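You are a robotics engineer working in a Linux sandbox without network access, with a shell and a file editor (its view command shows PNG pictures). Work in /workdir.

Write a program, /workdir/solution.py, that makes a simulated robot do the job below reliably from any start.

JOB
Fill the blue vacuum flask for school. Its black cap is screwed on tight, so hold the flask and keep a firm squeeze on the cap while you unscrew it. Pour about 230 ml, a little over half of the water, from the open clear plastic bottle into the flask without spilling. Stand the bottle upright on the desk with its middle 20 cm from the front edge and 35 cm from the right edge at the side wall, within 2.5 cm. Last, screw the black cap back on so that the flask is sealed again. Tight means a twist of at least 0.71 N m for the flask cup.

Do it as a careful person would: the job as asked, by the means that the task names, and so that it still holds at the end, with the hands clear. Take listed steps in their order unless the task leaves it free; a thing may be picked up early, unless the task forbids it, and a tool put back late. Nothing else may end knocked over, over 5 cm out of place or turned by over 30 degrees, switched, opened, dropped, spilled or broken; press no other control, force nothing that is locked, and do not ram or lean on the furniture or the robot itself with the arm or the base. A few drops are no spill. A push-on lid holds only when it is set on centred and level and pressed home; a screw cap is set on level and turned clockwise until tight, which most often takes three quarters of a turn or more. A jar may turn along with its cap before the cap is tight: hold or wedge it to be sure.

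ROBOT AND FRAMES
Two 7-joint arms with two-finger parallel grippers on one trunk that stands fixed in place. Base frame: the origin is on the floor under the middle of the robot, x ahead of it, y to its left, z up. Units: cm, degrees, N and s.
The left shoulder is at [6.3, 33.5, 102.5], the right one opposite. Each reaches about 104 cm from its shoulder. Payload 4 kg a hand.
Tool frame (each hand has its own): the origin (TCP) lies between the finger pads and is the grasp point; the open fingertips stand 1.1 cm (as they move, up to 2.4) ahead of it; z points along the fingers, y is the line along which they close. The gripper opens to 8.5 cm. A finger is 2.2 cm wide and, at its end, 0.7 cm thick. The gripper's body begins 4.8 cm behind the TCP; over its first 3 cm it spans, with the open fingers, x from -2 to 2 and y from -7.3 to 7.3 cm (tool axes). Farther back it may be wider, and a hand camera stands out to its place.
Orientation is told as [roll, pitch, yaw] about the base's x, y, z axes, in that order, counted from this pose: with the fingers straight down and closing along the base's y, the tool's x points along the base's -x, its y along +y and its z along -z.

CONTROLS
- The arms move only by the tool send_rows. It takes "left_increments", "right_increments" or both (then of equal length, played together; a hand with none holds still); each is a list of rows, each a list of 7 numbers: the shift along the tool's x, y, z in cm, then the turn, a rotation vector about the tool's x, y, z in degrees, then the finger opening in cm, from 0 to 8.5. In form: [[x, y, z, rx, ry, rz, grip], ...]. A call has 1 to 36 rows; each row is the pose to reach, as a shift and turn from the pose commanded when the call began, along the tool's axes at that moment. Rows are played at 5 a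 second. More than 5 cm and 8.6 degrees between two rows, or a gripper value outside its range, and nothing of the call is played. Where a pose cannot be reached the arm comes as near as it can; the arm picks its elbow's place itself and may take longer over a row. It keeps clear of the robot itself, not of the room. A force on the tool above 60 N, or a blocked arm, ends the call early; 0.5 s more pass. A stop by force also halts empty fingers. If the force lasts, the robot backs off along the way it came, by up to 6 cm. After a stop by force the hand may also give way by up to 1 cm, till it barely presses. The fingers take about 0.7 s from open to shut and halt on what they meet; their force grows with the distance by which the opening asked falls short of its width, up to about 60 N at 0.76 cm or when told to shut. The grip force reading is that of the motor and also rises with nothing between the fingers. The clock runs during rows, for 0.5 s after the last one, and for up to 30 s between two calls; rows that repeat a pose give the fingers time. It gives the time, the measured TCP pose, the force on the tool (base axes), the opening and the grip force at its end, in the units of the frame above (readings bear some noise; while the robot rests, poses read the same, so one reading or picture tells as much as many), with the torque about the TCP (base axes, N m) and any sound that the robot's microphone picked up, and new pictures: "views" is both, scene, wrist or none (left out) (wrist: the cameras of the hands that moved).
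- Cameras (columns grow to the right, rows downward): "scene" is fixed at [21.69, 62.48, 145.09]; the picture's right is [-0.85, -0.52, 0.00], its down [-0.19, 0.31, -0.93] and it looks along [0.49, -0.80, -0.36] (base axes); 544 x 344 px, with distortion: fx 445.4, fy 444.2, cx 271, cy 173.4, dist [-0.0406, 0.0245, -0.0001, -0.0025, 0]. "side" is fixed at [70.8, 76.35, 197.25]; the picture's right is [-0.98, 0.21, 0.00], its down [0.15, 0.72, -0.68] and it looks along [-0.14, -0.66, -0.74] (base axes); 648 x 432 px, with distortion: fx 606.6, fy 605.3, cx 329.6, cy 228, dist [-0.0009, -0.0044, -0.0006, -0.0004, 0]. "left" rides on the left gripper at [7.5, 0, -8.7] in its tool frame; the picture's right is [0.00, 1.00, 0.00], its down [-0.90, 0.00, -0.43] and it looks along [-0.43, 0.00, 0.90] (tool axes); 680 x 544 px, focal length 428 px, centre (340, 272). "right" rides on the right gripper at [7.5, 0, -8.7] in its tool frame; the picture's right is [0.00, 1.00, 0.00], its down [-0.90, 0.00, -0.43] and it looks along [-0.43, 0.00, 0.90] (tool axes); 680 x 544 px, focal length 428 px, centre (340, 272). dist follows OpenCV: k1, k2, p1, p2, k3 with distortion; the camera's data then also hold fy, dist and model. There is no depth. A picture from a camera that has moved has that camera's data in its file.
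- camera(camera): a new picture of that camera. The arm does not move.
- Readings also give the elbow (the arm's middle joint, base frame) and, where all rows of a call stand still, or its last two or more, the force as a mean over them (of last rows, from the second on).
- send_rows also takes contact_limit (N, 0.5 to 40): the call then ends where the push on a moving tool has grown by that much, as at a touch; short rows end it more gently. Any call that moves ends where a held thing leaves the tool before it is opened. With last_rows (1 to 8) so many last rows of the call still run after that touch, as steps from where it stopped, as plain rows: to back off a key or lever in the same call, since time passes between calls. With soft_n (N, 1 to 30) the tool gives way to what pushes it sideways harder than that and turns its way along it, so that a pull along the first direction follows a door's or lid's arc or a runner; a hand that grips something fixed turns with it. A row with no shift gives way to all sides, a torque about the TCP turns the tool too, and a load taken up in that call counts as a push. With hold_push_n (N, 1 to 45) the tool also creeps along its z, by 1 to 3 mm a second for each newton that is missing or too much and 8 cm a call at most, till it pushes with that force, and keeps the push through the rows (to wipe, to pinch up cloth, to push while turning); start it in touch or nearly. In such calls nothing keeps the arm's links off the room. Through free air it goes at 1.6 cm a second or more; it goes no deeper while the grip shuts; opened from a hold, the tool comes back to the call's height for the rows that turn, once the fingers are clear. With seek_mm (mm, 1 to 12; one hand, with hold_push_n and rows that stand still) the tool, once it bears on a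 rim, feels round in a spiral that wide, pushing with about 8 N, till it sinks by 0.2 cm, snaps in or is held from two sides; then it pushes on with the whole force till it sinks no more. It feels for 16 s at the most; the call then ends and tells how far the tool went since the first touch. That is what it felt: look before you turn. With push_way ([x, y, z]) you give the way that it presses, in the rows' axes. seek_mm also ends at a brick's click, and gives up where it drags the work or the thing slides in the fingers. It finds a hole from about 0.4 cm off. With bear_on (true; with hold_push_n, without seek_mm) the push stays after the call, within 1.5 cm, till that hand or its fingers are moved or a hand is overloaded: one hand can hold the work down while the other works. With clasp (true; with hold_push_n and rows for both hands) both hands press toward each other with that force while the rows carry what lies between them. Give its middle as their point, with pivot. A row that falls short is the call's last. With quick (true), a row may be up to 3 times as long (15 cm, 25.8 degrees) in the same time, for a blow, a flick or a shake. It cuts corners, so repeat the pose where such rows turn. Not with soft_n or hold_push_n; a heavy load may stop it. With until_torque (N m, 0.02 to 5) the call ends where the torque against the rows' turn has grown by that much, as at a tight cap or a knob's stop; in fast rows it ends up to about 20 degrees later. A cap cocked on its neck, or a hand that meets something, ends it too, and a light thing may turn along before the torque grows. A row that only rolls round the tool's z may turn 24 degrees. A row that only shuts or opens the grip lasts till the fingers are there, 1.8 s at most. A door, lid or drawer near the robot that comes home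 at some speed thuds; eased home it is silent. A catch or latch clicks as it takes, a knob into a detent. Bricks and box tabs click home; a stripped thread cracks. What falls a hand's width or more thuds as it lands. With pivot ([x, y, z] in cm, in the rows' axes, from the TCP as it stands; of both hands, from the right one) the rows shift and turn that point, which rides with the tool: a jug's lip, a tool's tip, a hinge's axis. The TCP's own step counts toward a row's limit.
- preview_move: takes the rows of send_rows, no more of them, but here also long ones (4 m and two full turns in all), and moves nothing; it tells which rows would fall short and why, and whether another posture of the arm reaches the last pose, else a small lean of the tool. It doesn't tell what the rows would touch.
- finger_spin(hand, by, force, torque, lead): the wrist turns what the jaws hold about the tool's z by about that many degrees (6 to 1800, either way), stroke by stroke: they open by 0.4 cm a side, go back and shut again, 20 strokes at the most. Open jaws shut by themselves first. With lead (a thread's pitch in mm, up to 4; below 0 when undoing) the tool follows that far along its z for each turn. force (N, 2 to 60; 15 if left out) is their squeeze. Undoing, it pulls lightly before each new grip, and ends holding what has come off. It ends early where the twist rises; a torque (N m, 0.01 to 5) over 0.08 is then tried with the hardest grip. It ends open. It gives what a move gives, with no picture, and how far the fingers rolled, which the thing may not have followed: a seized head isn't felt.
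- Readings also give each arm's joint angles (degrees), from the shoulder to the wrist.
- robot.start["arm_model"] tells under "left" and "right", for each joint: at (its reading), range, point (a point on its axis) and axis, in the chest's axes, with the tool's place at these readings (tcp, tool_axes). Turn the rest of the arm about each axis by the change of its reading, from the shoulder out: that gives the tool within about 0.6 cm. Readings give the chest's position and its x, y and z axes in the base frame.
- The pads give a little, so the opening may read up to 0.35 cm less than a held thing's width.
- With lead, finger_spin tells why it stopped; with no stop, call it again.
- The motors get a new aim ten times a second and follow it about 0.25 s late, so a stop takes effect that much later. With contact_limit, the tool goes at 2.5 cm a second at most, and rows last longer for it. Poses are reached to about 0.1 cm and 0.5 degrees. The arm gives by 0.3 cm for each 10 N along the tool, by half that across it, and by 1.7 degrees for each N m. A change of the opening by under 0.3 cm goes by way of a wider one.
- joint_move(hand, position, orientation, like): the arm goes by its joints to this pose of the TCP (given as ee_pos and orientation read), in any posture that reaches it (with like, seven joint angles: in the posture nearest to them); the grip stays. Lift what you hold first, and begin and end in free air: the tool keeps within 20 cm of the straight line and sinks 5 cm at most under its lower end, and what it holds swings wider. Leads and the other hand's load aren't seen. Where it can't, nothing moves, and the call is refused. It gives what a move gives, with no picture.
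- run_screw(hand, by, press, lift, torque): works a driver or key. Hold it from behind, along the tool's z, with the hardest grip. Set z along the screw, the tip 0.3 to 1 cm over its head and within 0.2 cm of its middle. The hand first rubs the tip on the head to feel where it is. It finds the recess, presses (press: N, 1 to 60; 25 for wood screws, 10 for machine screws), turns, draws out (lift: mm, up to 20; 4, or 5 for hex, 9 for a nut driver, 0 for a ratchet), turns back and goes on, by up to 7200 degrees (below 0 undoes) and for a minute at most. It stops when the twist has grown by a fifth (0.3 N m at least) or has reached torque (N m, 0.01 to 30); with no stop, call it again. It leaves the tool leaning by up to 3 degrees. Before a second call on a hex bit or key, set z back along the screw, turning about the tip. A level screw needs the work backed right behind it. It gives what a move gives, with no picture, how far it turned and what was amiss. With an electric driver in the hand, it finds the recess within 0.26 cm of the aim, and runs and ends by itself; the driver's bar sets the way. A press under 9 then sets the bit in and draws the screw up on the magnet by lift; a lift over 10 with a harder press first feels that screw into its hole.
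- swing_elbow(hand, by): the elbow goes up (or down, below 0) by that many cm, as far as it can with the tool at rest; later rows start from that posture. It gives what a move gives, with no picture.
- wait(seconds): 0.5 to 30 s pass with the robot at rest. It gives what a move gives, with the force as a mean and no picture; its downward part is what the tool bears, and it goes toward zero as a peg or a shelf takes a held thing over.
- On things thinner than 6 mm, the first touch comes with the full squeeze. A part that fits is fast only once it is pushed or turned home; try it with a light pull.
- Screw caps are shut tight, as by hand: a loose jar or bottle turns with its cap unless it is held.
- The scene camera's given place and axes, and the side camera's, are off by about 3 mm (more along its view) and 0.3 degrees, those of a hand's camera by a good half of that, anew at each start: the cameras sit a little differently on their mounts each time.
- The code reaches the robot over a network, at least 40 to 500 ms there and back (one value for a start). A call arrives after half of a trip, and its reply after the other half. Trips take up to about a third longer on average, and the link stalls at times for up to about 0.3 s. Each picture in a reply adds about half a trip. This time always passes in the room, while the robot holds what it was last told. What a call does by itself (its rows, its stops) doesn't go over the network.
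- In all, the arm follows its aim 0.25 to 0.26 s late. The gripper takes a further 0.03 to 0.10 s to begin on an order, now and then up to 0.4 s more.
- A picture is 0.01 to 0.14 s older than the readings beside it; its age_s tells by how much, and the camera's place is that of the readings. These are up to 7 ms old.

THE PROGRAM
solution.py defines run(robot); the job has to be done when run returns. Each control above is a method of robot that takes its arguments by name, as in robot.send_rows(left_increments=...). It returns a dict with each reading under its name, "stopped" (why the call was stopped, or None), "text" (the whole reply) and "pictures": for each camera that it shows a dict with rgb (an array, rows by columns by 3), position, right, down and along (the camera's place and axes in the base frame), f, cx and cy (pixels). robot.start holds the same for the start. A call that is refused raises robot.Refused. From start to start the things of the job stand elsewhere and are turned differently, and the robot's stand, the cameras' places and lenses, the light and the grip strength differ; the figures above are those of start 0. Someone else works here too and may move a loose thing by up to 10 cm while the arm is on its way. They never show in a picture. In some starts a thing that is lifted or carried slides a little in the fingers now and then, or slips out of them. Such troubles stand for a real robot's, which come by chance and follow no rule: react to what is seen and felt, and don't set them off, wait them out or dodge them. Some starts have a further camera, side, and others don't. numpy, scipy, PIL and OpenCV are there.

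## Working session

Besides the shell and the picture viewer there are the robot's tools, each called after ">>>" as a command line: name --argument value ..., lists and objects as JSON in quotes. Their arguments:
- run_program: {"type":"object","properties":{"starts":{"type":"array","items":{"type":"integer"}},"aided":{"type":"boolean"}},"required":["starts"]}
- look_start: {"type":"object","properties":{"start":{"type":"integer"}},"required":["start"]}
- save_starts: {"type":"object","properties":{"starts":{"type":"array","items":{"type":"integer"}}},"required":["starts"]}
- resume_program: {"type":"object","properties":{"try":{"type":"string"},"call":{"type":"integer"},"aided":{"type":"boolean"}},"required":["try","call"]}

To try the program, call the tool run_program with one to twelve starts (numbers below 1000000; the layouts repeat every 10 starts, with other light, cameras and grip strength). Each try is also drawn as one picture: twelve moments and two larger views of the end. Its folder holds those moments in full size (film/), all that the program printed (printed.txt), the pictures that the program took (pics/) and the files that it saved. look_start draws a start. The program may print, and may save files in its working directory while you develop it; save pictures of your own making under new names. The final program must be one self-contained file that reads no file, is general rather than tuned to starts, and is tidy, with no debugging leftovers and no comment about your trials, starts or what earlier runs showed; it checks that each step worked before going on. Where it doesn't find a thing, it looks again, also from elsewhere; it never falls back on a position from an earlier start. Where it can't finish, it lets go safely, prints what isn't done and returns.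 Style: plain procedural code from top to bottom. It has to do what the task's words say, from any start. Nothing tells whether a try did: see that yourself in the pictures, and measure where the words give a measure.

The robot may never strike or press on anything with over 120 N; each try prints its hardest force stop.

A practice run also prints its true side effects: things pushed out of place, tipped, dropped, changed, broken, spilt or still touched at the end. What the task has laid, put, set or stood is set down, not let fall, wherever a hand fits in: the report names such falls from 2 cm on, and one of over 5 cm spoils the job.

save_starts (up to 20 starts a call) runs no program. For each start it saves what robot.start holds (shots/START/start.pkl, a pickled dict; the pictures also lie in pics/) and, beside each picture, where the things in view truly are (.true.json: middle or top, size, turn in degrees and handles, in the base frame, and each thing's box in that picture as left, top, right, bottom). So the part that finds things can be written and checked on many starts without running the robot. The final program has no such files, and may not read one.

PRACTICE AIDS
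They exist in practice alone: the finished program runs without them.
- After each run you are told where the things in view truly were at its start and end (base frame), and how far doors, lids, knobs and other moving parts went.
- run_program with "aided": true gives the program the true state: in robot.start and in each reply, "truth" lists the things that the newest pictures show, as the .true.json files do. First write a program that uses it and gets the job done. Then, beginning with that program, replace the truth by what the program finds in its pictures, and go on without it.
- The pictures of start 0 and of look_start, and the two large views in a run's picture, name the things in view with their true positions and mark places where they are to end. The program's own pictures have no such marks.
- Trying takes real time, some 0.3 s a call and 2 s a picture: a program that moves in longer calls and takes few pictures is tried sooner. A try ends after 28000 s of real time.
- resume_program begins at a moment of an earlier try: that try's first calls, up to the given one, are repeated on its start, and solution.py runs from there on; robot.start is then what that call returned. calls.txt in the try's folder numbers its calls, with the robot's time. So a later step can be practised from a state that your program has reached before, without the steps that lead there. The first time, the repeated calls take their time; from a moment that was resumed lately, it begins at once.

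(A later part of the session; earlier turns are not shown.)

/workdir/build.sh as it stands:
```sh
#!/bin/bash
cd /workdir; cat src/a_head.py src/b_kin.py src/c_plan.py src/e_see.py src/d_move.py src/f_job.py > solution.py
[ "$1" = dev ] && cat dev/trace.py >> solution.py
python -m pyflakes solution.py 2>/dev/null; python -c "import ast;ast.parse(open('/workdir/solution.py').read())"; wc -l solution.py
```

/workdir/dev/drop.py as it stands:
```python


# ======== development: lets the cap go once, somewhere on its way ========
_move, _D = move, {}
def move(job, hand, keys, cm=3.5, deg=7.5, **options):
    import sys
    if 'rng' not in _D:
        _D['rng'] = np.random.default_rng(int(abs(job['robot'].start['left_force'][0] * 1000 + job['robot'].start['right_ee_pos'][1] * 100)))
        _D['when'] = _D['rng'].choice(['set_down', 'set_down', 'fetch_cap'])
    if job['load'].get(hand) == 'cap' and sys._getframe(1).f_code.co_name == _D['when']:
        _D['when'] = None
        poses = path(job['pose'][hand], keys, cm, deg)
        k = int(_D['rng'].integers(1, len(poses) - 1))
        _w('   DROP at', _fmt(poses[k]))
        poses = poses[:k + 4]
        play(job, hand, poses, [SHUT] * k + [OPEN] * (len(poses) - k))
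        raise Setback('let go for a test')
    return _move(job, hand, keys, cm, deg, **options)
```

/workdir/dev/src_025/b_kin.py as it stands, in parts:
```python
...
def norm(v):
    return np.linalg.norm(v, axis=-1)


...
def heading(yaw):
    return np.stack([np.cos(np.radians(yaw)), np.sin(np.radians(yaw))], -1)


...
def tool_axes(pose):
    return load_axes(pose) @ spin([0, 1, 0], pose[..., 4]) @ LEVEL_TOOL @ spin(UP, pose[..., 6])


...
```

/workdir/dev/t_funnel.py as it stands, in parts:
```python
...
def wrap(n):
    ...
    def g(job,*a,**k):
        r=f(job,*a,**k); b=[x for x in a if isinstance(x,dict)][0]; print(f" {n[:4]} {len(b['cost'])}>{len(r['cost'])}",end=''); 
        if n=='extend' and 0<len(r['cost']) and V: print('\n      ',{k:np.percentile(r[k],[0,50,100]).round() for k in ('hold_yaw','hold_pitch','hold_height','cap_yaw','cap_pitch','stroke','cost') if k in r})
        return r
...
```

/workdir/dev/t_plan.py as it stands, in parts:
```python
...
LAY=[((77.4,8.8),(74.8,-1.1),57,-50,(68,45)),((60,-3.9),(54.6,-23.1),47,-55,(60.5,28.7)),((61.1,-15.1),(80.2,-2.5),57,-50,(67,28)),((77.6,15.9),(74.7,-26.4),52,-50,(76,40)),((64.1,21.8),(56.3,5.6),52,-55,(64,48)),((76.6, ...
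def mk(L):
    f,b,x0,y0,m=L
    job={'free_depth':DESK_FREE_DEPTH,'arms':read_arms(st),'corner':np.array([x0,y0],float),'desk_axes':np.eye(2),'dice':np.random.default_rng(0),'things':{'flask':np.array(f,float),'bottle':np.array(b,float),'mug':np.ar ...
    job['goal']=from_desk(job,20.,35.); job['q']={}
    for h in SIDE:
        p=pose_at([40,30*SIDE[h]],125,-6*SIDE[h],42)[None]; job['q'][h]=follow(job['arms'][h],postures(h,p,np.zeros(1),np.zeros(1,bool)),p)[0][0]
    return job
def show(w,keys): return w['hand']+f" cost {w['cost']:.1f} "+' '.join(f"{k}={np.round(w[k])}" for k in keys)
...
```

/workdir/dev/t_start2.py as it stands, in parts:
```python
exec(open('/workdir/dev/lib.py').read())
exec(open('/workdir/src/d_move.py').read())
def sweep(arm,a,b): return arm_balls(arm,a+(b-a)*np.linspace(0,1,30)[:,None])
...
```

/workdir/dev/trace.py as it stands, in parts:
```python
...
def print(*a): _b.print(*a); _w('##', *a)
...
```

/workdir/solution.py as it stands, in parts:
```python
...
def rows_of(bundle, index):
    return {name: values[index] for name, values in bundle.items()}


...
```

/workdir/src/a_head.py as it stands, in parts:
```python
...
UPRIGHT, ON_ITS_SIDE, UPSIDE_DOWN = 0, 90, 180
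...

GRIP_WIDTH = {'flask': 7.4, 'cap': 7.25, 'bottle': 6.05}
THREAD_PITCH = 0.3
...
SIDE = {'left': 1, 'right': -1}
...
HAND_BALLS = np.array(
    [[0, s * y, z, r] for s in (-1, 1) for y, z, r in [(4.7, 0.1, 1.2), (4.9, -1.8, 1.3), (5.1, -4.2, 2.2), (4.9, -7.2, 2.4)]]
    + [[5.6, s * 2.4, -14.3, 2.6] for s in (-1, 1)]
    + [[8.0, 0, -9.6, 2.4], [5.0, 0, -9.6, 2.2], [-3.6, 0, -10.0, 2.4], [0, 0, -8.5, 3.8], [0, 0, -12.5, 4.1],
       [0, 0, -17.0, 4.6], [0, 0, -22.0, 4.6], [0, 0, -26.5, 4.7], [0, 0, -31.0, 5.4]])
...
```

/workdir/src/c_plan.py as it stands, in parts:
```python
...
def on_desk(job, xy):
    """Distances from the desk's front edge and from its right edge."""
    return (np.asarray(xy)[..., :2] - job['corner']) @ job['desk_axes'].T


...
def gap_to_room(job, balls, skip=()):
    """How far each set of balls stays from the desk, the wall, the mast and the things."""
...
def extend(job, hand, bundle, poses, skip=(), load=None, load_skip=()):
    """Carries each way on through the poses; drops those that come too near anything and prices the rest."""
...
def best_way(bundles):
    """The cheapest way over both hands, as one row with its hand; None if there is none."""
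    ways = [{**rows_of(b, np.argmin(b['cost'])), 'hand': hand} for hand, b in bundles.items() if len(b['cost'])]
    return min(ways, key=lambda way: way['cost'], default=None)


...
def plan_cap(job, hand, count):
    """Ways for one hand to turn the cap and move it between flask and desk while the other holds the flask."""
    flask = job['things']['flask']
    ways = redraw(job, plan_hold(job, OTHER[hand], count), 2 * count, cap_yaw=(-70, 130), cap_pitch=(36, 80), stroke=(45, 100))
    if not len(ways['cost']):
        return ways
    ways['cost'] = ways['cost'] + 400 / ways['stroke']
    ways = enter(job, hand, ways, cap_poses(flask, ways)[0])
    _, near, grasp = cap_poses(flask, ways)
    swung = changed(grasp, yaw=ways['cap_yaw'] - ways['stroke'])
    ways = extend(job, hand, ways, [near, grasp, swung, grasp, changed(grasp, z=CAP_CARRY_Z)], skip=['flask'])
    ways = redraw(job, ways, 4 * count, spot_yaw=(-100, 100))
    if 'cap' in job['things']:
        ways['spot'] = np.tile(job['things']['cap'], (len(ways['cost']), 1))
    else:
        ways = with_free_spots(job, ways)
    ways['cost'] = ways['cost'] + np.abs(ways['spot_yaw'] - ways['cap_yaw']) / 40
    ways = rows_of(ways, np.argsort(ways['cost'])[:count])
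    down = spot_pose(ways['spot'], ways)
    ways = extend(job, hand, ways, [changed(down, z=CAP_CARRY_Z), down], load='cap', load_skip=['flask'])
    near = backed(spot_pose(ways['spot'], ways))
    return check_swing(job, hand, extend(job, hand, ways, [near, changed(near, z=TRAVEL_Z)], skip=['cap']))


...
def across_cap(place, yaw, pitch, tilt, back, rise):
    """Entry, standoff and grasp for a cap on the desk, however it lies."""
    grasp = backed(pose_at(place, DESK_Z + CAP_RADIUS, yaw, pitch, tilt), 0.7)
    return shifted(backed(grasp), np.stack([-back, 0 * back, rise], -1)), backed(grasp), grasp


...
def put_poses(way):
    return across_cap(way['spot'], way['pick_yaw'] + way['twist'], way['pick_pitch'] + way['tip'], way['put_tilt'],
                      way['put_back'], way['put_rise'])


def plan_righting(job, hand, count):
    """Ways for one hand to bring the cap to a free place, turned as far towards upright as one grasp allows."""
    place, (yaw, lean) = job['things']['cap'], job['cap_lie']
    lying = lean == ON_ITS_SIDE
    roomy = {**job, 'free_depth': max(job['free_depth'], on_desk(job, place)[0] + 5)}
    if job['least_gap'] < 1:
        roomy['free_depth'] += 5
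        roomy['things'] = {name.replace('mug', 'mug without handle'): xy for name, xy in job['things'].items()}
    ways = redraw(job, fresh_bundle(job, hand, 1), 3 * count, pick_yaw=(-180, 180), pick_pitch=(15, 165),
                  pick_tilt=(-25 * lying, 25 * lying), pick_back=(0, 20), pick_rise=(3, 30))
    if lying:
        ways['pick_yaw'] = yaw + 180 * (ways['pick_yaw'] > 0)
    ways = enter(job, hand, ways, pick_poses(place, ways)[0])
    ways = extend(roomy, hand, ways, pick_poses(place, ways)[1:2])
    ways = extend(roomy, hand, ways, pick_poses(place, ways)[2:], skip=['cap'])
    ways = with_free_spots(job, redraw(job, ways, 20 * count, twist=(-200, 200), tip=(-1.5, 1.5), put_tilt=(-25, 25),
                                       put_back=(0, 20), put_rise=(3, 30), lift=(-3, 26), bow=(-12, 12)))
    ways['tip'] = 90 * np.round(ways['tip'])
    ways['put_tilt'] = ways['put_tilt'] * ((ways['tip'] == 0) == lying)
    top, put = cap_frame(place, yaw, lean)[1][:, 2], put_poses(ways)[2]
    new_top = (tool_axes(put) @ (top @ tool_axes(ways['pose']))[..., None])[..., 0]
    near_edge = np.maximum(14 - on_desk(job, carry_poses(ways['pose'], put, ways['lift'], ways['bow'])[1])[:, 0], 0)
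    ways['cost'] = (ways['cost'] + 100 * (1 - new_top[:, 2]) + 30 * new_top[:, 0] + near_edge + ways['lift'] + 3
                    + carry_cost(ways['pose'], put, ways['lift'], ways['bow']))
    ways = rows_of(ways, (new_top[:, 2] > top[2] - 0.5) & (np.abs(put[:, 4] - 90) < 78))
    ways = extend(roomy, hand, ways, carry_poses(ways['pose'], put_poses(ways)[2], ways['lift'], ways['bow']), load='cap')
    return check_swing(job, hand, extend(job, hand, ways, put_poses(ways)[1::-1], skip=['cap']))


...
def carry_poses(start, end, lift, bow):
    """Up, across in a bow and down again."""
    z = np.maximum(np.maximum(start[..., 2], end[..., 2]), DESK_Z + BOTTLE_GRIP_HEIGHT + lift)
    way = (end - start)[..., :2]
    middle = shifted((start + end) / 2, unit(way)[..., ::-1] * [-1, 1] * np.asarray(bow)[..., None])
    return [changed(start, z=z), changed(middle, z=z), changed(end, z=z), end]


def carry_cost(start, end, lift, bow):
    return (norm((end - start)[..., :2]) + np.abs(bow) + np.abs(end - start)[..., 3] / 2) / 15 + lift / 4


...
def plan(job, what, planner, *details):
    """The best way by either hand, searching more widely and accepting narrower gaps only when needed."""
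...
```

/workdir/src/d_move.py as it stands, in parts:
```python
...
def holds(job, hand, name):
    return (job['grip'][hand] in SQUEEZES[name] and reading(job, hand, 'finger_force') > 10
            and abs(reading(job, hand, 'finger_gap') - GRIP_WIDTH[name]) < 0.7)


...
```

```bash
cd /workdir && python - <<'E'
def sub(f,a,b):
    s=open(f).read(); assert s.count(a)==1,(f,a,s.count(a)); open(f,'w').write(s.replace(a,b))
sub('src/c_plan.py',"""    lying = lean == ON_ITS_SIDE
    roomy = {**job, 'free_depth': max(job['free_depth'], on_desk(job, place)[0] + 5)}
    if job['least_gap'] < 1:
        roomy['free_depth'] += 5
""","""    lying, cramped = lean == ON_ITS_SIDE, job['least_gap'] < 1
    roomy = {**job, 'free_depth': max(job['free_depth'], on_desk(job, place)[0] + (10 if cramped else 5))}
    if cramped:
""")
sub('src/c_plan.py',"""    if lying:
        ways['pick_yaw'] = yaw + 180 * (ways['pick_yaw'] > 0)
""","""    ways['endwise'] = (job['dice'].random(3 * count) < 0.3) & lying & cramped
    if lying:
        ways['pick_yaw'] = yaw + 180 * (ways['pick_yaw'] > 0) + 90 * ways['endwise']
        ways['pick_tilt'] = ways['pick_tilt'] * ~ways['endwise']
""")
sub('src/c_plan.py',"""    ways['tip'] = 90 * np.round(ways['tip'])
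    ways['put_tilt'] = ways['put_tilt'] * ((ways['tip'] == 0) == lying)
""","""    ways['tip'] = 90 * np.round(ways['tip']) * ~ways['endwise']
    ways['put_tilt'] = ways['put_tilt'] * ((ways['tip'] == 0) == lying) * ~ways['endwise']
""")
sub('src/c_plan.py',"""                    + carry_cost(ways['pose'], put, ways['lift'], ways['bow']))
""","""                    + 60 * ways['endwise'] + carry_cost(ways['pose'], put, ways['lift'], ways['bow']))
""")
sub('src/c_plan.py',"""    ways = extend(roomy, hand, ways, carry_poses(ways['pose'], put_poses(ways)[2], ways['lift'], ways['bow']), load='cap')
""","""    ways = extend(roomy, hand, ways, carry_poses(ways['pose'], put_poses(ways)[2], ways['lift'], ways['bow'])[:1], skip=['cap'])
    ways = extend(roomy, hand, ways, carry_poses(ways['pose'], put_poses(ways)[2], ways['lift'], ways['bow'])[1:], load='cap')
""")
sub('src/a_head.py',"'cap': 7.25,","'cap': 6.95,")
sub('src/d_move.py',"GRIP_WIDTH[name]) < 0.7","GRIP_WIDTH[name]) < 0.8")
E
cat > dev/t_right3.py <<'E'
__name__='x'; exec(open('/workdir/dev/t_plan.py').read())
MUG=[(71,49),(60.8,30.4),(70.9,28.7),(78.4,43.8),(66.1,51.8),(66.3,55.2),(68.5,43.8),(66.2,59.5),(65.1,33.9),(60.7,36.8)]
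def one(i,p,lie,atgoal=True):
    L=list(LAY[i]); L[4]=MUG[i]; job=mk(L)
    if atgoal: job['things']['bottle']=job['goal']
    job['things']['cap']=np.array(p,float); job['cap_lie']=lie; t=time.time()
    try: w=plan(job,'right',plan_righting); s=show(w,['pick_yaw','pick_pitch','pick_tilt','endwise','tip','twist','spot','lift'])
    except Stuck: s='STUCK'
    print(i,np.round(p,1),lie,s,job['least_gap'],f'{time.time()-t:.0f}s',flush=True)
if len(sys.argv)==1:
    one(6,(65.58,-7.65),(0,0)); one(9,(66.38,33.16),(240,90))
else:
    rng=np.random.default_rng(int(sys.argv[1]))
    for k in range(int(sys.argv[2])):
        i=rng.integers(10); things=[(np.array(LAY[i][0]),3.8),(np.array(MUG[i]),4.0),(np.array([LAY[i][2]+20,LAY[i][3]+35]),3.2)]
        while 1:
            c,r=things[rng.integers(3)]; p=c+heading(rng.uniform(0,360))*(r+3.7+rng.uniform(0,2.5))
            if 4<p[0]-LAY[i][2]<29 and all(norm(p-c)>r+3.6 for c,r in things): break
        lean=rng.choice([0,90,90,180]); one(i,p,(int(rng.uniform(0,360))*(lean==90),int(lean)))
E
export OMP_NUM_THREADS=1 OPENBLAS_NUM_THREADS=1; python dev/t_right3.py; (timeout 450 python dev/t_right3.py 1 14 > /tmp/p1 & timeout 450 python dev/t_right3.py 2 14 > /tmp/p2; wait); cat /tmp/p1 /tmp/p2
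```

```text
6 [65.6 -7.6] (0, 0) right cost 36.2 pick_yaw=112.0 pick_pitch=118.0 pick_tilt=0.0 endwise=0.0 tip=0.0 twist=51.0 spot=[67.  3.] lift=8.0 1.0 15s
9 [66.4 33.2] (240, 90) STUCK 0.3 21s
4 [73.8 49.3] (np.int64(0), 180) left cost 258.4 pick_yaw=152.0 pick_pitch=95.0 pick_tilt=0.0 endwise=0.0 tip=-0.0 twist=-62.0 spot=[61. 36.] lift=7.0 0.3 11s
9 [ 70.7 -22. ] (np.int64(197), 90) right cost 234.4 pick_yaw=287 pick_pitch=105.0 pick_tilt=0.0 endwise=1.0 tip=0.0 twist=-52.0 spot=[56. -4.] lift=10.0 0.3 135s
0 [77.6 -0. ] (np.int64(0), 180) left cost 172.0 pick_yaw=29.0 pick_pitch=17.0 pick_tilt=0.0 endwise=0.0 tip=90.0 twist=-10.0 spot=[65. 14.] lift=18.0 0.3 38s
3 [70.1 18.2] (np.int64(145), 90) left cost 53.4 pick_yaw=325 pick_pitch=41.0 pick_tilt=-19.0 endwise=0.0 tip=90.0 twist=153.0 spot=[65. 24.] lift=21.0 1.0 29s
9 [71.1 35.3] (np.int64(0), 0) left cost 62.4 pick_yaw=137.0 pick_pitch=97.0 pick_tilt=0.0 endwise=0.0 tip=0.0 twist=15.0 spot=[67. 53.] lift=-1.0 0.3 18s
2 [ 70.1 -17.3] (np.int64(0), 180) STUCK 0.3 17s
9 [67.6 43. ] (np.int64(279), 90) left cost 158.1 pick_yaw=459 pick_pitch=115.0 pick_tilt=-16.0 endwise=0.0 tip=-0.0 twist=-62.0 spot=[58. -2.] lift=10.0 0.3 30s
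3 [ 65.2 -13.2] (np.int64(230), 90) left cost 174.7 pick_yaw=320 pick_pitch=34.0 pick_tilt=-0.0 endwise=1.0 tip=-0.0 twist=-45.0 spot=[63. 23.] lift=-1.0 0.3 92s
8 [68.4 25.1] (np.int64(216), 90) left cost 200.4 pick_yaw=486 pick_pitch=100.0 pick_tilt=0.0 endwise=1.0 tip=-0.0 twist=-35.0 spot=[65. 55.] lift=6.0 0.3 28s
0 [79.7 -8.5] (np.int64(98), 90) left cost 100.4 pick_yaw=98 pick_pitch=109.0 pick_tilt=-24.0 endwise=0.0 tip=-90.0 twist=-27.0 spot=[68. 29.] lift=0.0 0.3 23s
2 [63.4 25.6] (np.int64(240), 90) left cost 54.5 pick_yaw=240 pick_pitch=130.0 pick_tilt=2.0 endwise=0.0 tip=-90.0 twist=70.0 spot=[72.  5.] lift=4.0 0.3 42s
4 [ 65.8 -26.9] (np.int64(245), 90) right cost 53.9 pick_yaw=245 pick_pitch=106.0 pick_tilt=6.0 endwise=0.0 tip=-90.0 twist=99.0 spot=[71.  2.] lift=16.0 0.3 87s
3 [74.2 52.9] (np.int64(0), 0) left cost 40.3 pick_yaw=118.0 pick_pitch=130.0 pick_tilt=0.0 endwise=0.0 tip=-0.0 twist=33.0 spot=[61. 18.] lift=7.0 1.0 7s
4 [ 77.9 -15.5] (np.int64(0), 0) STUCK 0.3 13s
5 [ 77.  -21.9] (np.int64(185), 90) STUCK 0.3 29s
4 [ 77.2 -26.1] (np.int64(321), 90) right cost 177.1 pick_yaw=321 pick_pitch=89.0 pick_tilt=20.0 endwise=0.0 tip=-0.0 twist=-62.0 spot=[61. -1.] lift=17.0 0.3 13s
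4 [70.4 43.9] (np.int64(0), 0) left cost 32.4 pick_yaw=102.0 pick_pitch=81.0 pick_tilt=0.0 endwise=0.0 tip=-0.0 twist=-27.0 spot=[72. 38.] lift=8.0 0.3 14s
6 [68.5 -8. ] (np.int64(13), 90) left cost 192.8 pick_yaw=283 pick_pitch=54.0 pick_tilt=0.0 endwise=1.0 tip=-0.0 twist=150.0 spot=[68. 12.] lift=7.0 0.3 46s
5 [ 63.2 -12.5] (np.int64(138), 90) left cost 26.2 pick_yaw=318 pick_pitch=43.0 pick_tilt=4.0 endwise=0.0 tip=90.0 twist=-109.0 spot=[63. 24.] lift=-1.0 1.0 35s
8 [ 64.6 -19.8] (np.int64(0), 180) left cost 156.9 pick_yaw=2.0 pick_pitch=32.0 pick_tilt=0.0 endwise=0.0 tip=90.0 twist=86.0 spot=[62. -1.] lift=2.0 0.3 68s
3 [ 77.3 -10.5] (np.int64(299), 90) STUCK 0.3 18s
```

```bash
cd /workdir && cat > dev/t_right4.py <<'E'
exec(open('/workdir/dev/t_right3.py').read().split("if len(sys.argv)")[0])
def wrap(n):
    f=globals()[n]
    def g(job,*a,**k):
        r=f(job,*a,**k); b=[x for x in a if isinstance(x,dict)][0]; print(f" {n[:4]} {len(b['cost'])}>{len(r['cost'])}",end=''); return r
    globals()[n]=g
for n in ('enter','extend','with_free_spots'): wrap(n)
for i,p,lie in [(9,(66.38,33.16),(240,90)),(2,(70.1,-17.3),(0,180)),(4,(77.9,-15.5),(0,0)),(5,(77,-21.9),(185,90)),(3,(77.3,-10.5),(299,90))]:
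    L=list(LAY[i]); L[4]=MUG[i]; job=mk(L); job['things']['bottle']=job['goal']; job['things']['cap']=np.array(p,float); job['cap_lie']=lie; job['least_gap']=0.3
    for h in SIDE:
        print(i,p,lie,h,end=''); w=best_way({h:plan_righting(job,h,2000)}); print()
    # hand alone
    rng=np.random.default_rng(0); n=20000; yaw=rng.uniform(-180,180,n) if lie[1]!=90 else lie[0]+90*rng.integers(0,4,n); pitch=rng.uniform(15,165,n)
    tilt=rng.uniform(-25,25,n)*(lie[1]==90)*((yaw-lie[0])%180==0)
    g=across_cap(np.array(p),yaw,pitch,tilt,np.zeros(n),np.zeros(n))[2]; T=tool_axes(g)
    balls=np.concatenate([g[:,None,:3]+HAND_BALLS[:,:3]@T.transpose(0,2,1),np.tile(HAND_BALLS[:,3:],(n,1,1))],-1)
    j={**job,'free_depth':max(31,p[0]-L[2]+10),'things':{k.replace('mug','mug without handle'):v for k,v in job['things'].items()}}
    gap=gap_to_room(j,balls,['cap']); o=np.argsort(-gap)[[0,20,100]]; print('   hand alone',(gap>0.3).mean(),np.c_[gap,yaw,pitch,tilt][o].round(1).tolist())
E
python dev/t_right4.py
```

```text
9 (66.38, 33.16) (240, 90) left ente 6000>2045 exte 2045>1076 exte 1076>0 with 0>0 exte 0>0 exte 0>0 exte 0>0
9 (66.38, 33.16) (240, 90) right ente 6000>587 exte 587>386 exte 386>0 with 0>0 exte 0>0 exte 0>0 exte 0>0
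   hand alone 0.0 [[-0.0, 510.0, 93.0, -0.0], [-0.0, 510.0, 93.4, -0.0], [-0.2, 510.0, 94.7, -0.0]]
2 (70.1, -17.3) (0, 180) left ente 6000>586 exte 586>88 exte 88>0 with 0>0 exte 0>0 exte 0>0 exte 0>0
2 (70.1, -17.3) (0, 180) right ente 6000>775 exte 775>33 exte 33>0 with 0>0 exte 0>0 exte 0>0 exte 0>0
   hand alone 0.0 [[-0.4, -98.0, 140.2, -0.0], [-0.4, 82.8, 38.6, -0.0], [-0.6, 84.2, 50.6, -0.0]]
4 (77.9, -15.5) (0, 0) left ente 6000>710 exte 710>308 exte 308>0 with 0>0 exte 0>0 exte 0>0 exte 0>0
4 (77.9, -15.5) (0, 0) right ente 6000>1232 exte 1232>232 exte 232>0 with 0>0 exte 0>0 exte 0>0 exte 0>0
   hand alone 0.0474 [[1.9, 71.1, 109.7, 0.0], [1.7, 76.1, 128.9, -0.0], [1.4, -107.8, 51.8, 0.0]]
5 (77, -21.9) (185, 90) left ente 6000>510 exte 510>97 exte 97>0 with 0>0 exte 0>0 exte 0>0 exte 0>0
5 (77, -21.9) (185, 90) right ente 6000>939 exte 939>238 exte 238>2 with 40000>13595 exte 4448>2028 exte 2028>0 exte 0>0
   hand alone 0.10515 [[2.5, 275.0, 106.8, 0.0], [2.5, 275.0, 107.4, 0.0], [2.5, 275.0, 109.5, 0.0]]
3 (77.3, -10.5) (299, 90) left ente 6000>973 exte 973>637 exte 637>0 with 0>0 exte 0>0 exte 0>0 exte 0>0
3 (77.3, -10.5) (299, 90) right ente 6000>1078 exte 1078>297 exte 297>0 with 0>0 exte 0>0 exte 0>0 exte 0>0
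   hand alone 0.0 [[-0.1, 569.0, 59.6, 0.0], [-0.2, 569.0, 60.1, 0.0], [-0.5, 569.0, 58.2, 0.0]]
```

```bash
cd /workdir && cat > dev/t_plan4.py <<'E'
__name__='x'; exec(open('/workdir/dev/t_plan.py').read())
rng=np.random.default_rng(int(sys.argv[1]))
for k in range(int(sys.argv[2])):
    x0=rng.choice([47,52,57]); y0=rng.choice([-50,-55]); goal=np.array([x0+20,y0+35])
    while 1:
        f=np.array([x0+rng.uniform(4,27),rng.uniform(-18,43)]); b=np.array([x0+rng.uniform(4,25),rng.uniform(-28,24)]); m=np.array([x0+rng.uniform(12,27),rng.uniform(28,60)])
        if norm(f-b)>10 and f[1]-b[1]>-14 and norm(f-m)>14.5 and norm(b-m)>15 and norm(f-goal)>15 and norm(b-goal)>8 and min(norm(p-[x0+9,y0+25]) for p in (f,b))>7 and f[0]<79 and b[0]<81: break
    job=mk((f,b,x0,y0,m)); s=''
    try:
        w=plan(job,'uncap',plan_cap); s=f"{w['cost']:.0f}{w['hand'][0]}{job['least_gap']}"
        job['things']['cap']=w['spot']; w=plan(job,'pour',plan_bottle,True); s+=f" {w['cost']:.0f}{w['hand'][0]}{job['least_gap']}"
        job['things']['bottle']=job['goal']; w=plan(job,'recap',plan_cap); s+=f" {w['cost']:.0f}{w['hand'][0]}{job['least_gap']}"
    except Stuck as e: s+=f' STUCK {e}'
    print((tuple(f.round(1).tolist()),tuple(b.round(1).tolist()),int(x0),int(y0),tuple(m.round(1).tolist())),s,flush=True)
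E
export OMP_NUM_THREADS=1 OPENBLAS_NUM_THREADS=1; nohup python dev/t_plan4.py 1 45 > /tmp/r1 2>&1 &
export OMP_NUM_THREADS=1 OPENBLAS_NUM_THREADS=1; nohup python dev/t_plan4.py 2 45 > /tmp/r2 2>&1 &
cd /workdir; cat > dev/endwise.py <<'E'


# ======== development: takes a lying cap by its ends the first time ========
_pr, _E = plan_righting, {}
def plan_righting(job, hand, count):
    if job['cap_lie'][1] != ON_ITS_SIDE or _E.get('done'):
        return _pr(job, hand, count)
    job['least_gap'] = 0.99
    ways = _pr(job, hand, max(count, 900))
    _E['done'] = hand == 'right'
    return rows_of({**ways, 'cost': ways['cost'] / 100}, ways['endwise']) if len(ways['cost']) else ways
E
./build.sh dev && sed "s/k = int(_D\['rng'\].integers(1, len(poses) - 1))/k = len(poses) \/\/ 3/; s/\['set_down', 'set_down', 'fetch_cap'\]/['set_down']/" dev/drop.py >> solution.py && cat dev/endwise.py >> solution.py
```

```text
1350 solution.py
```

>>> run_program --starts '[401,403,404,405,406,407,408,409]' --aided true

```text
start 401: the program crashed; ended at 281 s after 107 calls; force stops 0; side effects: none; picture: runs/029_start401/film.png
truly, at the start (base frame, cm): vacuum flask middle [60.0, -3.9, 90.6], turned -22.0 degrees; water bottle middle [54.6, -23.1, 88.6], turned -8.0 degrees; desk front strip top [60.5, 14.0, 78.0], turned -90.0 degrees; flask cup middle [60.0, -3.9, 101.2], turned -22.0 degrees; light switch rocker middle [11.3, -53.6, 129.3], turned to 7.0 degrees (shut -7.0, open 7.0); second light switch rocker middle [8.6, -53.6, 129.3], turned to 7.0 degrees (shut -7.0, open 7.0)
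truly, at the end (base frame, cm): vacuum flask middle [60.0, -4.0, 90.6], turned -23.0 degrees; water bottle middle [67.2, -19.9, 88.6], turned 24.0 degrees; desk front strip top [60.5, 14.0, 78.0], turned -90.0 degrees; light switch rocker middle [11.3, -53.6, 129.3], turned to 7.0 degrees (shut -7.0, open 7.0); second light switch rocker middle [8.6, -53.6, 129.3], turned to 7.0 degrees (shut -7.0, open 7.0)
truly, parts that move: light switch rocker turns from -7 (shut) to 7 (open) degrees: 7 at the start, 7 to 7 on the way, 7 at the end; second light switch rocker turns from -7 (shut) to 7 (open) degrees: 7 at the start, 7 to 7 on the way, 7 at the end; backpack zip pull turns from 0 (shut) to 175 (open) degrees: 24.9 at the start, 24.9 to 24.9 on the way, 24.9 at the end; document case lid turns from 0 (shut) to 175 (open) degrees: -0 at the start, -0 to -0 on the way, -0 at the end; top drawer unit drawer slides from 0 (shut) to 445 (open) mm: 0 at the start, 0 to 0 on the way, 0 at the end; dark brown magazine cover turns from 0 (shut) to 180 (open) degrees: -0 at the start, -0 to -0 on the way, -0 at the end; white basketball magazine cover turns from 0 (shut) to 180 (open) degrees: -0 at the start, -0 to -0 on the way, -0 at the end; navy magazine cover turns from 0 (shut) to 180 (open) degrees: -0 at the start, -0 to -0 on the way, -0 at the end
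mpy/_core/fromnumeric.py", line 57, in _wrapfunc
    return bound(*args, **kwds)
numpy._core._exceptions._UFuncOutputCastingError: Cannot cast ufunc 'multiply' output from dtype('float64') to dtype('bool') with casting rule 'same_kind'

During handling of the above exception, another exception occurred:

Traceback (most recent call last):
  File "solution.py", line 1350, in run
    _run(_R(robot)); _b.print('real', round(_time.time() - _t0))
    ~~~~^^^^^^^^^^^
  File "solution.py", line 1288, in run
    do_step(job, steps[0][1])
    ~~~~~~~^^^^^^^^^^^^^^^^^^
  File "solution.py", line 1265, in do_step
    step(job)
    ~~~~^^^^^
  File "solution.py", line 1158, in right_cap
    way = plan(job, 'pick up the cap', plan_righting)
  File "solution.py", line 1341, in plan
    _w('   PLAN', what, f'{_time.time()-t:.0f}s', ' '.join(f"{k}={np.round(v, 1) if k != 'hand' else v}" for k, v in w.items() if k not in ('other', 'pose', 'joints', 'posture', 'hold_posture'))); return w
                                                  ~~~~~~~~^^^^^^^^^^^^^^^^^^^^^^^^^^^^^^^^^^^^^^^^^^^^^^^^^^^^^^^^^^^^^^^^^^^^^^^^^^^^^^^^^^^^^^^^^^^^^^^^^^^^^^^^^^^^^^^^^^^^^^^^^^^^^^^^^^^^^^^^
  File "solution.py", line 1341, in <genexpr>
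    _w('   PLAN', what, f'{_time.time()-t:.0f}s', ' '.join(f"{k}={np.round(v, 1) if k != 'hand' else v}" for k, v in w.items() if k not in ('other', 'pose', 'joints', 'posture', 'hold_posture'))); return w
                                                                  ~~~~~~~~^^^^^^
numpy._core._exceptions._UFuncOutputCastingError: Cannot cast ufunc 'multiply' output from dtype('float64') to dtype('bool') with casting rule 'same_kind'

start 403: the program ran to its end; ended at 405 s after 164 calls; force stops 0; side effects: none; picture: runs/029_start403/film.png
truly, at the start (base frame, cm): vacuum flask middle [77.6, 15.9, 90.6], turned 110.0 degrees; water bottle middle [74.7, -26.4, 88.6], turned 44.0 degrees; desk front strip top [65.5, 19.0, 78.0], turned -90.0 degrees; light switch rocker middle [16.3, -48.6, 129.3], turned to 7.0 degrees (shut -7.0, open 7.0); second light switch rocker middle [13.6, -48.6, 129.3], turned to 7.0 degrees (shut -7.0, open 7.0)
truly, at the end (base frame, cm): vacuum flask middle [77.6, 16.0, 90.6], turned 107.0 degrees; water bottle middle [72.1, -15.2, 88.6], turned 41.0 degrees; desk front strip top [65.5, 19.0, 78.0], turned -90.0 degrees
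truly, parts that move: light switch rocker turns from -7 (shut) to 7 (open) degrees: 7 at the start, 7 to 7 on the way, 7 at the end; second light switch rocker turns from -7 (shut) to 7 (open) degrees: 7 at the start, 7 to 7 on the way, 7 at the end; backpack zip pull turns from 0 (shut) to 175 (open) degrees: 24.9 at the start, 24.9 to 24.9 on the way, 24.9 at the end; document case lid turns from 0 (shut) to 175 (open) degrees: -0 at the start, -0 to -0 on the way, -0 at the end; green exercise book cover turns from 0 (shut) to 180 (open) degrees: -0 at the start, -0 to -0 on the way, -0 at the end; top drawer unit drawer slides from 0 (shut) to 445 (open) mm: 0 at the start, 0 to 0 on the way, 0 at the end; dark brown magazine cover turns from 0 (shut) to 180 (open) degrees: -0 at the start, -0 to -0 on the way, -0 at the end; white basketball magazine cover turns from 0 (shut) to 180 (open) degrees: -0 at the start, -0 to -0 on the way, -0 at the end
The cap is off after 372 degrees.
Setback: let go for a test.
229 ml are in the flask.
The cap is tight after 355 degrees, with 1.00 N m.
The job is done.
real 1230

start 404: the program crashed; ended at 275 s after 115 calls; force stops 0; side effects: none; picture: runs/029_start404/film.png
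truly, at the start (base frame, cm): vacuum flask middle [64.1, 21.8, 90.6], turned 46.0 degrees; water bottle middle [56.3, 5.6, 88.6], turned 119.0 degrees; desk front strip top [65.5, 14.0, 78.0], turned -90.0 degrees; flask cup middle [64.1, 21.8, 101.2], turned 46.0 degrees
truly, at the end (base frame, cm): vacuum flask middle [64.0, 21.7, 90.6], turned 45.0 degrees; water bottle middle [72.3, -20.2, 88.6], turned 107.0 degrees; desk front strip top [65.5, 14.0, 78.0], turned -90.0 degrees
truly, parts that move: light switch rocker turns from -7 (shut) to 7 (open) degrees: 7 at the start, 7 to 7 on the way, 7 at the end; second light switch rocker turns from -7 (shut) to 7 (open) degrees: 7 at the start, 7 to 7 on the way, 7 at the end; backpack zip pull turns from 0 (shut) to 175 (open) degrees: 24.9 at the start, 24.8 to 24.9 on the way, 24.8 at the end; document case lid turns from 0 (shut) to 175 (open) degrees: -0 at the start, -0 to -0 on the way, -0 at the end; green exercise book cover turns from 0 (shut) to 180 (open) degrees: -0 at the start, -0 to -0 on the way, -0 at the end; dark brown magazine cover turns from 0 (shut) to 180 (open) degrees: -0 at the start, -0 to -0 on the way, -0 at the end; top drawer unit drawer slides from 0 (shut) to 445 (open) mm: 0 at the start, 0 to 0 on the way, 0 at the end; white basketball magazine cover turns from 0 (shut) to 180 (open) degrees: -0 at the start, -0 to -0 on the way, -0 at the end
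fromnumeric.py", line 57, in _wrapfunc
    return bound(*args, **kwds)
numpy._core._exceptions._UFuncOutputCastingError: Cannot cast ufunc 'multiply' output from dtype('float64') to dtype('bool') with casting rule 'same_kind'

During handling of the above exception, another exception occurred:

Traceback (most recent call last):
  File "solution.py", line 1350, in run
    _run(_R(robot)); _b.print('real', round(_time.time() - _t0))
    ~~~~^^^^^^^^^^^
  File "solution.py", line 1288, in run
    do_step(job, steps[0][1])
    ~~~~~~~^^^^^^^^^^^^^^^^^^
  File "solution.py", line 1269, in do_step
    right_cap(job)
    ~~~~~~~~~^^^^^
  File "solution.py", line 1158, in right_cap
    way = plan(job, 'pick up the cap', plan_righting)
  File "solution.py", line 1341, in plan
    _w('   PLAN', what, f'{_time.time()-t:.0f}s', ' '.join(f"{k}={np.round(v, 1) if k != 'hand' else v}" for k, v in w.items() if k not in ('other', 'pose', 'joints', 'posture', 'hold_posture'))); return w
                                                  ~~~~~~~~^^^^^^^^^^^^^^^^^^^^^^^^^^^^^^^^^^^^^^^^^^^^^^^^^^^^^^^^^^^^^^^^^^^^^^^^^^^^^^^^^^^^^^^^^^^^^^^^^^^^^^^^^^^^^^^^^^^^^^^^^^^^^^^^^^^^^^^^
  File "solution.py", line 1341, in <genexpr>
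    _w('   PLAN', what, f'{_time.time()-t:.0f}s', ' '.join(f"{k}={np.round(v, 1) if k != 'hand' else v}" for k, v in w.items() if k not in ('other', 'pose', 'joints', 'posture', 'hold_posture'))); return w
                                                                  ~~~~~~~~^^^^^^
numpy._core._exceptions._UFuncOutputCastingError: Cannot cast ufunc 'multiply' output from dtype('float64') to dtype('bool') with casting rule 'same_kind'

start 405: the program ran to its end; ended at 606 s after 364 calls; force stops 0; side effects: flask/cap on the floor; picture: runs/029_start405/film.png
truly, at the start (base frame, cm): vacuum flask middle [76.6, 22.0, 90.6], turned -154.0 degrees; water bottle middle [70.5, 6.4, 88.6], turned 62.0 degrees; desk front strip top [65.5, 19.0, 78.0], turned -90.0 degrees; light switch rocker middle [16.4, -48.6, 129.3], turned to 7.0 degrees (shut -7.0, open 7.0); second light switch rocker middle [13.7, -48.6, 129.3], turned to 7.0 degrees (shut -7.0, open 7.0)
truly, at the end (base frame, cm): vacuum flask middle [76.6, 21.8, 90.6], turned -155.0 degrees; water bottle middle [70.5, 6.4, 88.6], turned 62.0 degrees; desk front strip top [65.5, 19.0, 78.0], turned -90.0 degrees; light switch rocker middle [16.4, -48.6, 129.3], turned to 7.0 degrees (shut -7.0, open 7.0); second light switch rocker middle [13.7, -48.6, 129.3], turned to 7.0 degrees (shut -7.0, open 7.0)
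truly, parts that move: light switch rocker turns from -7 (shut) to 7 (open) degrees: 7 at the start, 7 to 7 on the way, 7 at the end; second light switch rocker turns from -7 (shut) to 7 (open) degrees: 7 at the start, 7 to 7 on the way, 7 at the end; backpack zip pull turns from 0 (shut) to 175 (open) degrees: 24.9 at the start, 24.9 to 24.9 on the way, 24.9 at the end; document case lid turns from 0 (shut) to 175 (open) degrees: -0 at the start, -0 to -0 on the way, -0 at the end; green exercise book cover turns from 0 (shut) to 180 (open) degrees: -0 at the start, -0 to -0 on the way, -0 at the end
The cap is off after 375 degrees.
Setback: let go for a test.
Setback: not found: cap.
Setback: not found: cap.
Setback: not found: cap.
Setback: not found: cap.
Setback: not found: cap.
Setback: not found: cap.
Setback: not found: cap.
Setback: not found: cap.
Setback: not found: cap.
Setback: not found: cap.
Setback: not found: cap.
Setback: not found: cap.
Setback: not found: cap.
Not done: pour the water, stand the bottle at its place, screw the cap on.
real 1079

start 406: the program crashed; ended at 277 s after 105 calls; force stops 0; side effects: none; picture: runs/029_start406/film.png
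truly, at the start (base frame, cm): vacuum flask middle [54.9, 21.0, 90.6], turned 104.0 degrees; water bottle middle [54.7, -16.7, 88.6], turned 155.0 degrees; desk front strip top [60.5, 19.0, 78.0], turned -90.0 degrees; flask cup middle [54.9, 21.0, 101.2], turned 104.0 degrees
truly, at the end (base frame, cm): vacuum flask middle [54.9, 21.1, 90.6], turned 105.0 degrees; water bottle middle [67.2, -15.3, 88.6], turned 164.0 degrees; desk front strip top [60.5, 19.0, 78.0], turned -90.0 degrees; light switch rocker middle [11.3, -48.6, 129.3], turned to 7.0 degrees (shut -7.0, open 7.0); second light switch rocker middle [8.6, -48.6, 129.3], turned to 7.0 degrees (shut -7.0, open 7.0)
truly, parts that move: second light switch rocker turns from -7 (shut) to 7 (open) degrees: 7 at the start, 7 to 7 on the way, 7 at the end; backpack zip pull turns from 0 (shut) to 175 (open) degrees: 24.9 at the start, 24.9 to 24.9 on the way, 24.9 at the end; green exercise book cover turns from 0 (shut) to 180 (open) degrees: -0 at the start, -0 to -0 on the way, -0 at the end; document case lid turns from 0 (shut) to 175 (open) degrees: -0 at the start, -0 to -0 on the way, -0 at the end; top drawer unit drawer slides from 0 (shut) to 445 (open) mm: 0 at the start, 0 to 0 on the way, 0 at the end; dark brown magazine cover turns from 0 (shut) to 180 (open) degrees: -0 at the start, -0 to -0 on the way, -0 at the end; white basketball magazine cover turns from 0 (shut) to 180 (open) degrees: -0 at the start, -0 to -0 on the way, -0 at the end; navy magazine cover turns from 0 (shut) to 180 (open) degrees: -0 at the start, -0 to -0 on the way, -0 at the end
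mpy/_core/fromnumeric.py", line 57, in _wrapfunc
    return bound(*args, **kwds)
numpy._core._exceptions._UFuncOutputCastingError: Cannot cast ufunc 'multiply' output from dtype('float64') to dtype('bool') with casting rule 'same_kind'

During handling of the above exception, another exception occurred:

Traceback (most recent call last):
  File "solution.py", line 1350, in run
    _run(_R(robot)); _b.print('real', round(_time.time() - _t0))
    ~~~~^^^^^^^^^^^
  File "solution.py", line 1288, in run
    do_step(job, steps[0][1])
    ~~~~~~~^^^^^^^^^^^^^^^^^^
  File "solution.py", line 1265, in do_step
    step(job)
    ~~~~^^^^^
  File "solution.py", line 1158, in right_cap
    way = plan(job, 'pick up the cap', plan_righting)
  File "solution.py", line 1341, in plan
    _w('   PLAN', what, f'{_time.time()-t:.0f}s', ' '.join(f"{k}={np.round(v, 1) if k != 'hand' else v}" for k, v in w.items() if k not in ('other', 'pose', 'joints', 'posture', 'hold_posture'))); return w
                                                  ~~~~~~~~^^^^^^^^^^^^^^^^^^^^^^^^^^^^^^^^^^^^^^^^^^^^^^^^^^^^^^^^^^^^^^^^^^^^^^^^^^^^^^^^^^^^^^^^^^^^^^^^^^^^^^^^^^^^^^^^^^^^^^^^^^^^^^^^^^^^^^^^
  File "solution.py", line 1341, in <genexpr>
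    _w('   PLAN', what, f'{_time.time()-t:.0f}s', ' '.join(f"{k}={np.round(v, 1) if k != 'hand' else v}" for k, v in w.items() if k not in ('other', 'pose', 'joints', 'posture', 'hold_posture'))); return w
                                                                  ~~~~~~~~^^^^^^
numpy._core._exceptions._UFuncOutputCastingError: Cannot cast ufunc 'multiply' output from dtype('float64') to dtype('bool') with casting rule 'same_kind'

start 407: the program crashed; ended at 287 s after 109 calls; force stops 0; side effects: none; picture: runs/029_start407/film.png
truly, at the start (base frame, cm): vacuum flask middle [62.7, 41.0, 90.6], turned 46.0 degrees; water bottle middle [74.3, 21.8, 88.6], turned 113.0 degrees; desk front strip top [65.5, 19.0, 78.0], turned -90.0 degrees
truly, at the end (base frame, cm): vacuum flask middle [62.7, 41.0, 90.6], turned 46.0 degrees; water bottle middle [72.4, -15.3, 88.6], turned 81.0 degrees; desk front strip top [65.5, 19.0, 78.0], turned -90.0 degrees
truly, parts that move: backpack zip pull turns from 0 (shut) to 175 (open) degrees: 24.9 at the start, 24.9 to 24.9 on the way, 24.9 at the end; document case lid turns from 0 (shut) to 175 (open) degrees: -0 at the start, -0 to -0 on the way, -0 at the end; green exercise book cover turns from 0 (shut) to 180 (open) degrees: -0 at the start, -0 to -0 on the way, -0 at the end; dark brown magazine cover turns from 0 (shut) to 180 (open) degrees: -0 at the start, -0 to -0 on the way, -0 at the end; white basketball magazine cover turns from 0 (shut) to 180 (open) degrees: -0 at the start, -0 to -0 on the way, -0 at the end; top drawer unit drawer slides from 0 (shut) to 445 (open) mm: 0 at the start, 0 to 0 on the way, 0 at the end; thick reading book cover turns from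 0 (shut) to 180 (open) degrees: -0 at the start, -0 to -0 on the way, -0 at the end; navy magazine cover turns from 0 (shut) to 180 (open) degrees: -0 at the start, -0 to -0 on the way, -0 at the end
mpy/_core/fromnumeric.py", line 57, in _wrapfunc
    return bound(*args, **kwds)
numpy._core._exceptions._UFuncOutputCastingError: Cannot cast ufunc 'multiply' output from dtype('float64') to dtype('bool') with casting rule 'same_kind'

During handling of the above exception, another exception occurred:

Traceback (most recent call last):
  File "solution.py", line 1350, in run
    _run(_R(robot)); _b.print('real', round(_time.time() - _t0))
    ~~~~^^^^^^^^^^^
  File "solution.py", line 1288, in run
    do_step(job, steps[0][1])
    ~~~~~~~^^^^^^^^^^^^^^^^^^
  File "solution.py", line 1265, in do_step
    step(job)
    ~~~~^^^^^
  File "solution.py", line 1158, in right_cap
    way = plan(job, 'pick up the cap', plan_righting)
  File "solution.py", line 1341, in plan
    _w('   PLAN', what, f'{_time.time()-t:.0f}s', ' '.join(f"{k}={np.round(v, 1) if k != 'hand' else v}" for k, v in w.items() if k not in ('other', 'pose', 'joints', 'posture', 'hold_posture'))); return w
                                                  ~~~~~~~~^^^^^^^^^^^^^^^^^^^^^^^^^^^^^^^^^^^^^^^^^^^^^^^^^^^^^^^^^^^^^^^^^^^^^^^^^^^^^^^^^^^^^^^^^^^^^^^^^^^^^^^^^^^^^^^^^^^^^^^^^^^^^^^^^^^^^^^^
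  File "solution.py", line 1341, in <genexpr>
    _w('   PLAN', what, f'{_time.time()-t:.0f}s', ' '.join(f"{k}={np.round(v, 1) if k != 'hand' else v}" for k, v in w.items() if k not in ('other', 'pose', 'joints', 'posture', 'hold_posture'))); return w
                                                                  ~~~~~~~~^^^^^^
numpy._core._exceptions._UFuncOutputCastingError: Cannot cast ufunc 'multiply' output from dtype('float64') to dtype('bool') with casting rule 'same_kind'

start 408: the program ran to its end; ended at 598 s after 366 calls; force stops 0; side effects: flask/cap on the floor; picture: runs/029_start408/film.png
truly, at the start (base frame, cm): vacuum flask middle [71.3, 16.0, 90.6], turned -122.0 degrees; water bottle middle [63.5, -16.7, 88.6], turned 144.0 degrees; desk front strip top [65.5, 19.0, 78.0], turned -90.0 degrees; light switch rocker middle [16.3, -48.6, 129.3], turned to 7.0 degrees (shut -7.0, open 7.0); flask cup middle [71.3, 16.0, 101.2], turned -122.0 degrees
truly, at the end (base frame, cm): vacuum flask middle [71.3, 16.0, 90.6], turned -121.0 degrees; water bottle middle [63.5, -16.7, 88.6], turned 144.0 degrees; desk front strip top [65.5, 19.0, 78.0], turned -90.0 degrees; light switch rocker middle [16.3, -48.6, 129.3], turned to 7.0 degrees (shut -7.0, open 7.0); second light switch rocker middle [13.6, -48.6, 129.3], turned to 7.0 degrees (shut -7.0, open 7.0)
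truly, parts that move: light switch rocker turns from -7 (shut) to 7 (open) degrees: 7 at the start, 7 to 7 on the way, 7 at the end; backpack zip pull turns from 0 (shut) to 175 (open) degrees: 24.9 at the start, 24.6 to 24.9 on the way, 24.6 at the end; document case lid turns from 0 (shut) to 175 (open) degrees: -0 at the start, -0 to -0 on the way, -0 at the end; second light switch rocker turns from -7 (shut) to 7 (open) degrees: 7 at the start, 7 to 7 on the way, 7 at the end
The cap is off after 416 degrees.
Setback: let go for a test.
Setback: not found: cap.
Setback: not found: cap.
Setback: not found: cap.
Setback: not found: cap.
Setback: not found: cap.
Setback: not found: cap.
Setback: not found: cap.
Setback: not found: cap.
Setback: not found: cap.
Setback: not found: cap.
Setback: not found: cap.
Setback: not found: cap.
Setback: not found: cap.
Not done: pour the water, stand the bottle at its place, screw the cap on.
real 1226

start 409: the program crashed; ended at 252 s after 108 calls; force stops 0; side effects: none; picture: runs/029_start409/film.png
truly, at the start (base frame, cm): vacuum flask middle [71.8, 26.0, 90.6], turned 25.0 degrees; water bottle middle [61.2, -5.2, 88.6], turned -121.0 degrees; desk front strip top [60.5, 19.0, 78.0], turned -90.0 degrees
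truly, at the end (base frame, cm): vacuum flask middle [71.9, 26.2, 90.6], turned 24.0 degrees; water bottle middle [67.4, -16.0, 88.6], turned -146.0 degrees; desk front strip top [60.5, 19.0, 78.0], turned -90.0 degrees
truly, parts that move: backpack zip pull turns from 0 (shut) to 175 (open) degrees: 24.9 at the start, 24.9 to 24.9 on the way, 24.9 at the end; document case lid turns from 0 (shut) to 175 (open) degrees: -0 at the start, -0 to -0 on the way, -0 at the end; top drawer unit drawer slides from 0 (shut) to 445 (open) mm: 0 at the start, 0 to 0 on the way, 0 at the end; dark brown magazine cover turns from 0 (shut) to 180 (open) degrees: -0 at the start, -0 to -0 on the way, -0 at the end; white basketball magazine cover turns from 0 (shut) to 180 (open) degrees: -0 at the start, -0 to -0 on the way, -0 at the end; navy magazine cover turns from 0 (shut) to 180 (open) degrees: -0 at the start, -0 to -0 on the way, -0 at the end; thick reading book cover turns from 0 (shut) to 180 (open) degrees: -0 at the start, -0 to -0 on the way, -0 at the end; magazine with the red title cover turns from 0 (shut) to 180 (open) degrees: -0 at the start, -0 to -0 on the way, -0 at the end
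mpy/_core/fromnumeric.py", line 57, in _wrapfunc
    return bound(*args, **kwds)
numpy._core._exceptions._UFuncOutputCastingError: Cannot cast ufunc 'multiply' output from dtype('float64') to dtype('bool') with casting rule 'same_kind'

During handling of the above exception, another exception occurred:

Traceback (most recent call last):
  File "solution.py", line 1350, in run
    _run(_R(robot)); _b.print('real', round(_time.time() - _t0))
    ~~~~^^^^^^^^^^^
  File "solution.py", line 1288, in run
    do_step(job, steps[0][1])
    ~~~~~~~^^^^^^^^^^^^^^^^^^
  File "solution.py", line 1265, in do_step
    step(job)
    ~~~~^^^^^
  File "solution.py", line 1158, in right_cap
    way = plan(job, 'pick up the cap', plan_righting)
  File "solution.py", line 1341, in plan
    _w('   PLAN', what, f'{_time.time()-t:.0f}s', ' '.join(f"{k}={np.round(v, 1) if k != 'hand' else v}" for k, v in w.items() if k not in ('other', 'pose', 'joints', 'posture', 'hold_posture'))); return w
                                                  ~~~~~~~~^^^^^^^^^^^^^^^^^^^^^^^^^^^^^^^^^^^^^^^^^^^^^^^^^^^^^^^^^^^^^^^^^^^^^^^^^^^^^^^^^^^^^^^^^^^^^^^^^^^^^^^^^^^^^^^^^^^^^^^^^^^^^^^^^^^^^^^^
  File "solution.py", line 1341, in <genexpr>
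    _w('   PLAN', what, f'{_time.time()-t:.0f}s', ' '.join(f"{k}={np.round(v, 1) if k != 'hand' else v}" for k, v in w.items() if k not in ('other', 'pose', 'joints', 'posture', 'hold_posture'))); return w
                                                                  ~~~~~~~~^^^^^^
numpy._core._exceptions._UFuncOutputCastingError: Cannot cast ufunc 'multiply' output from dtype('float64') to dtype('bool') with casting rule 'same_kind'
```

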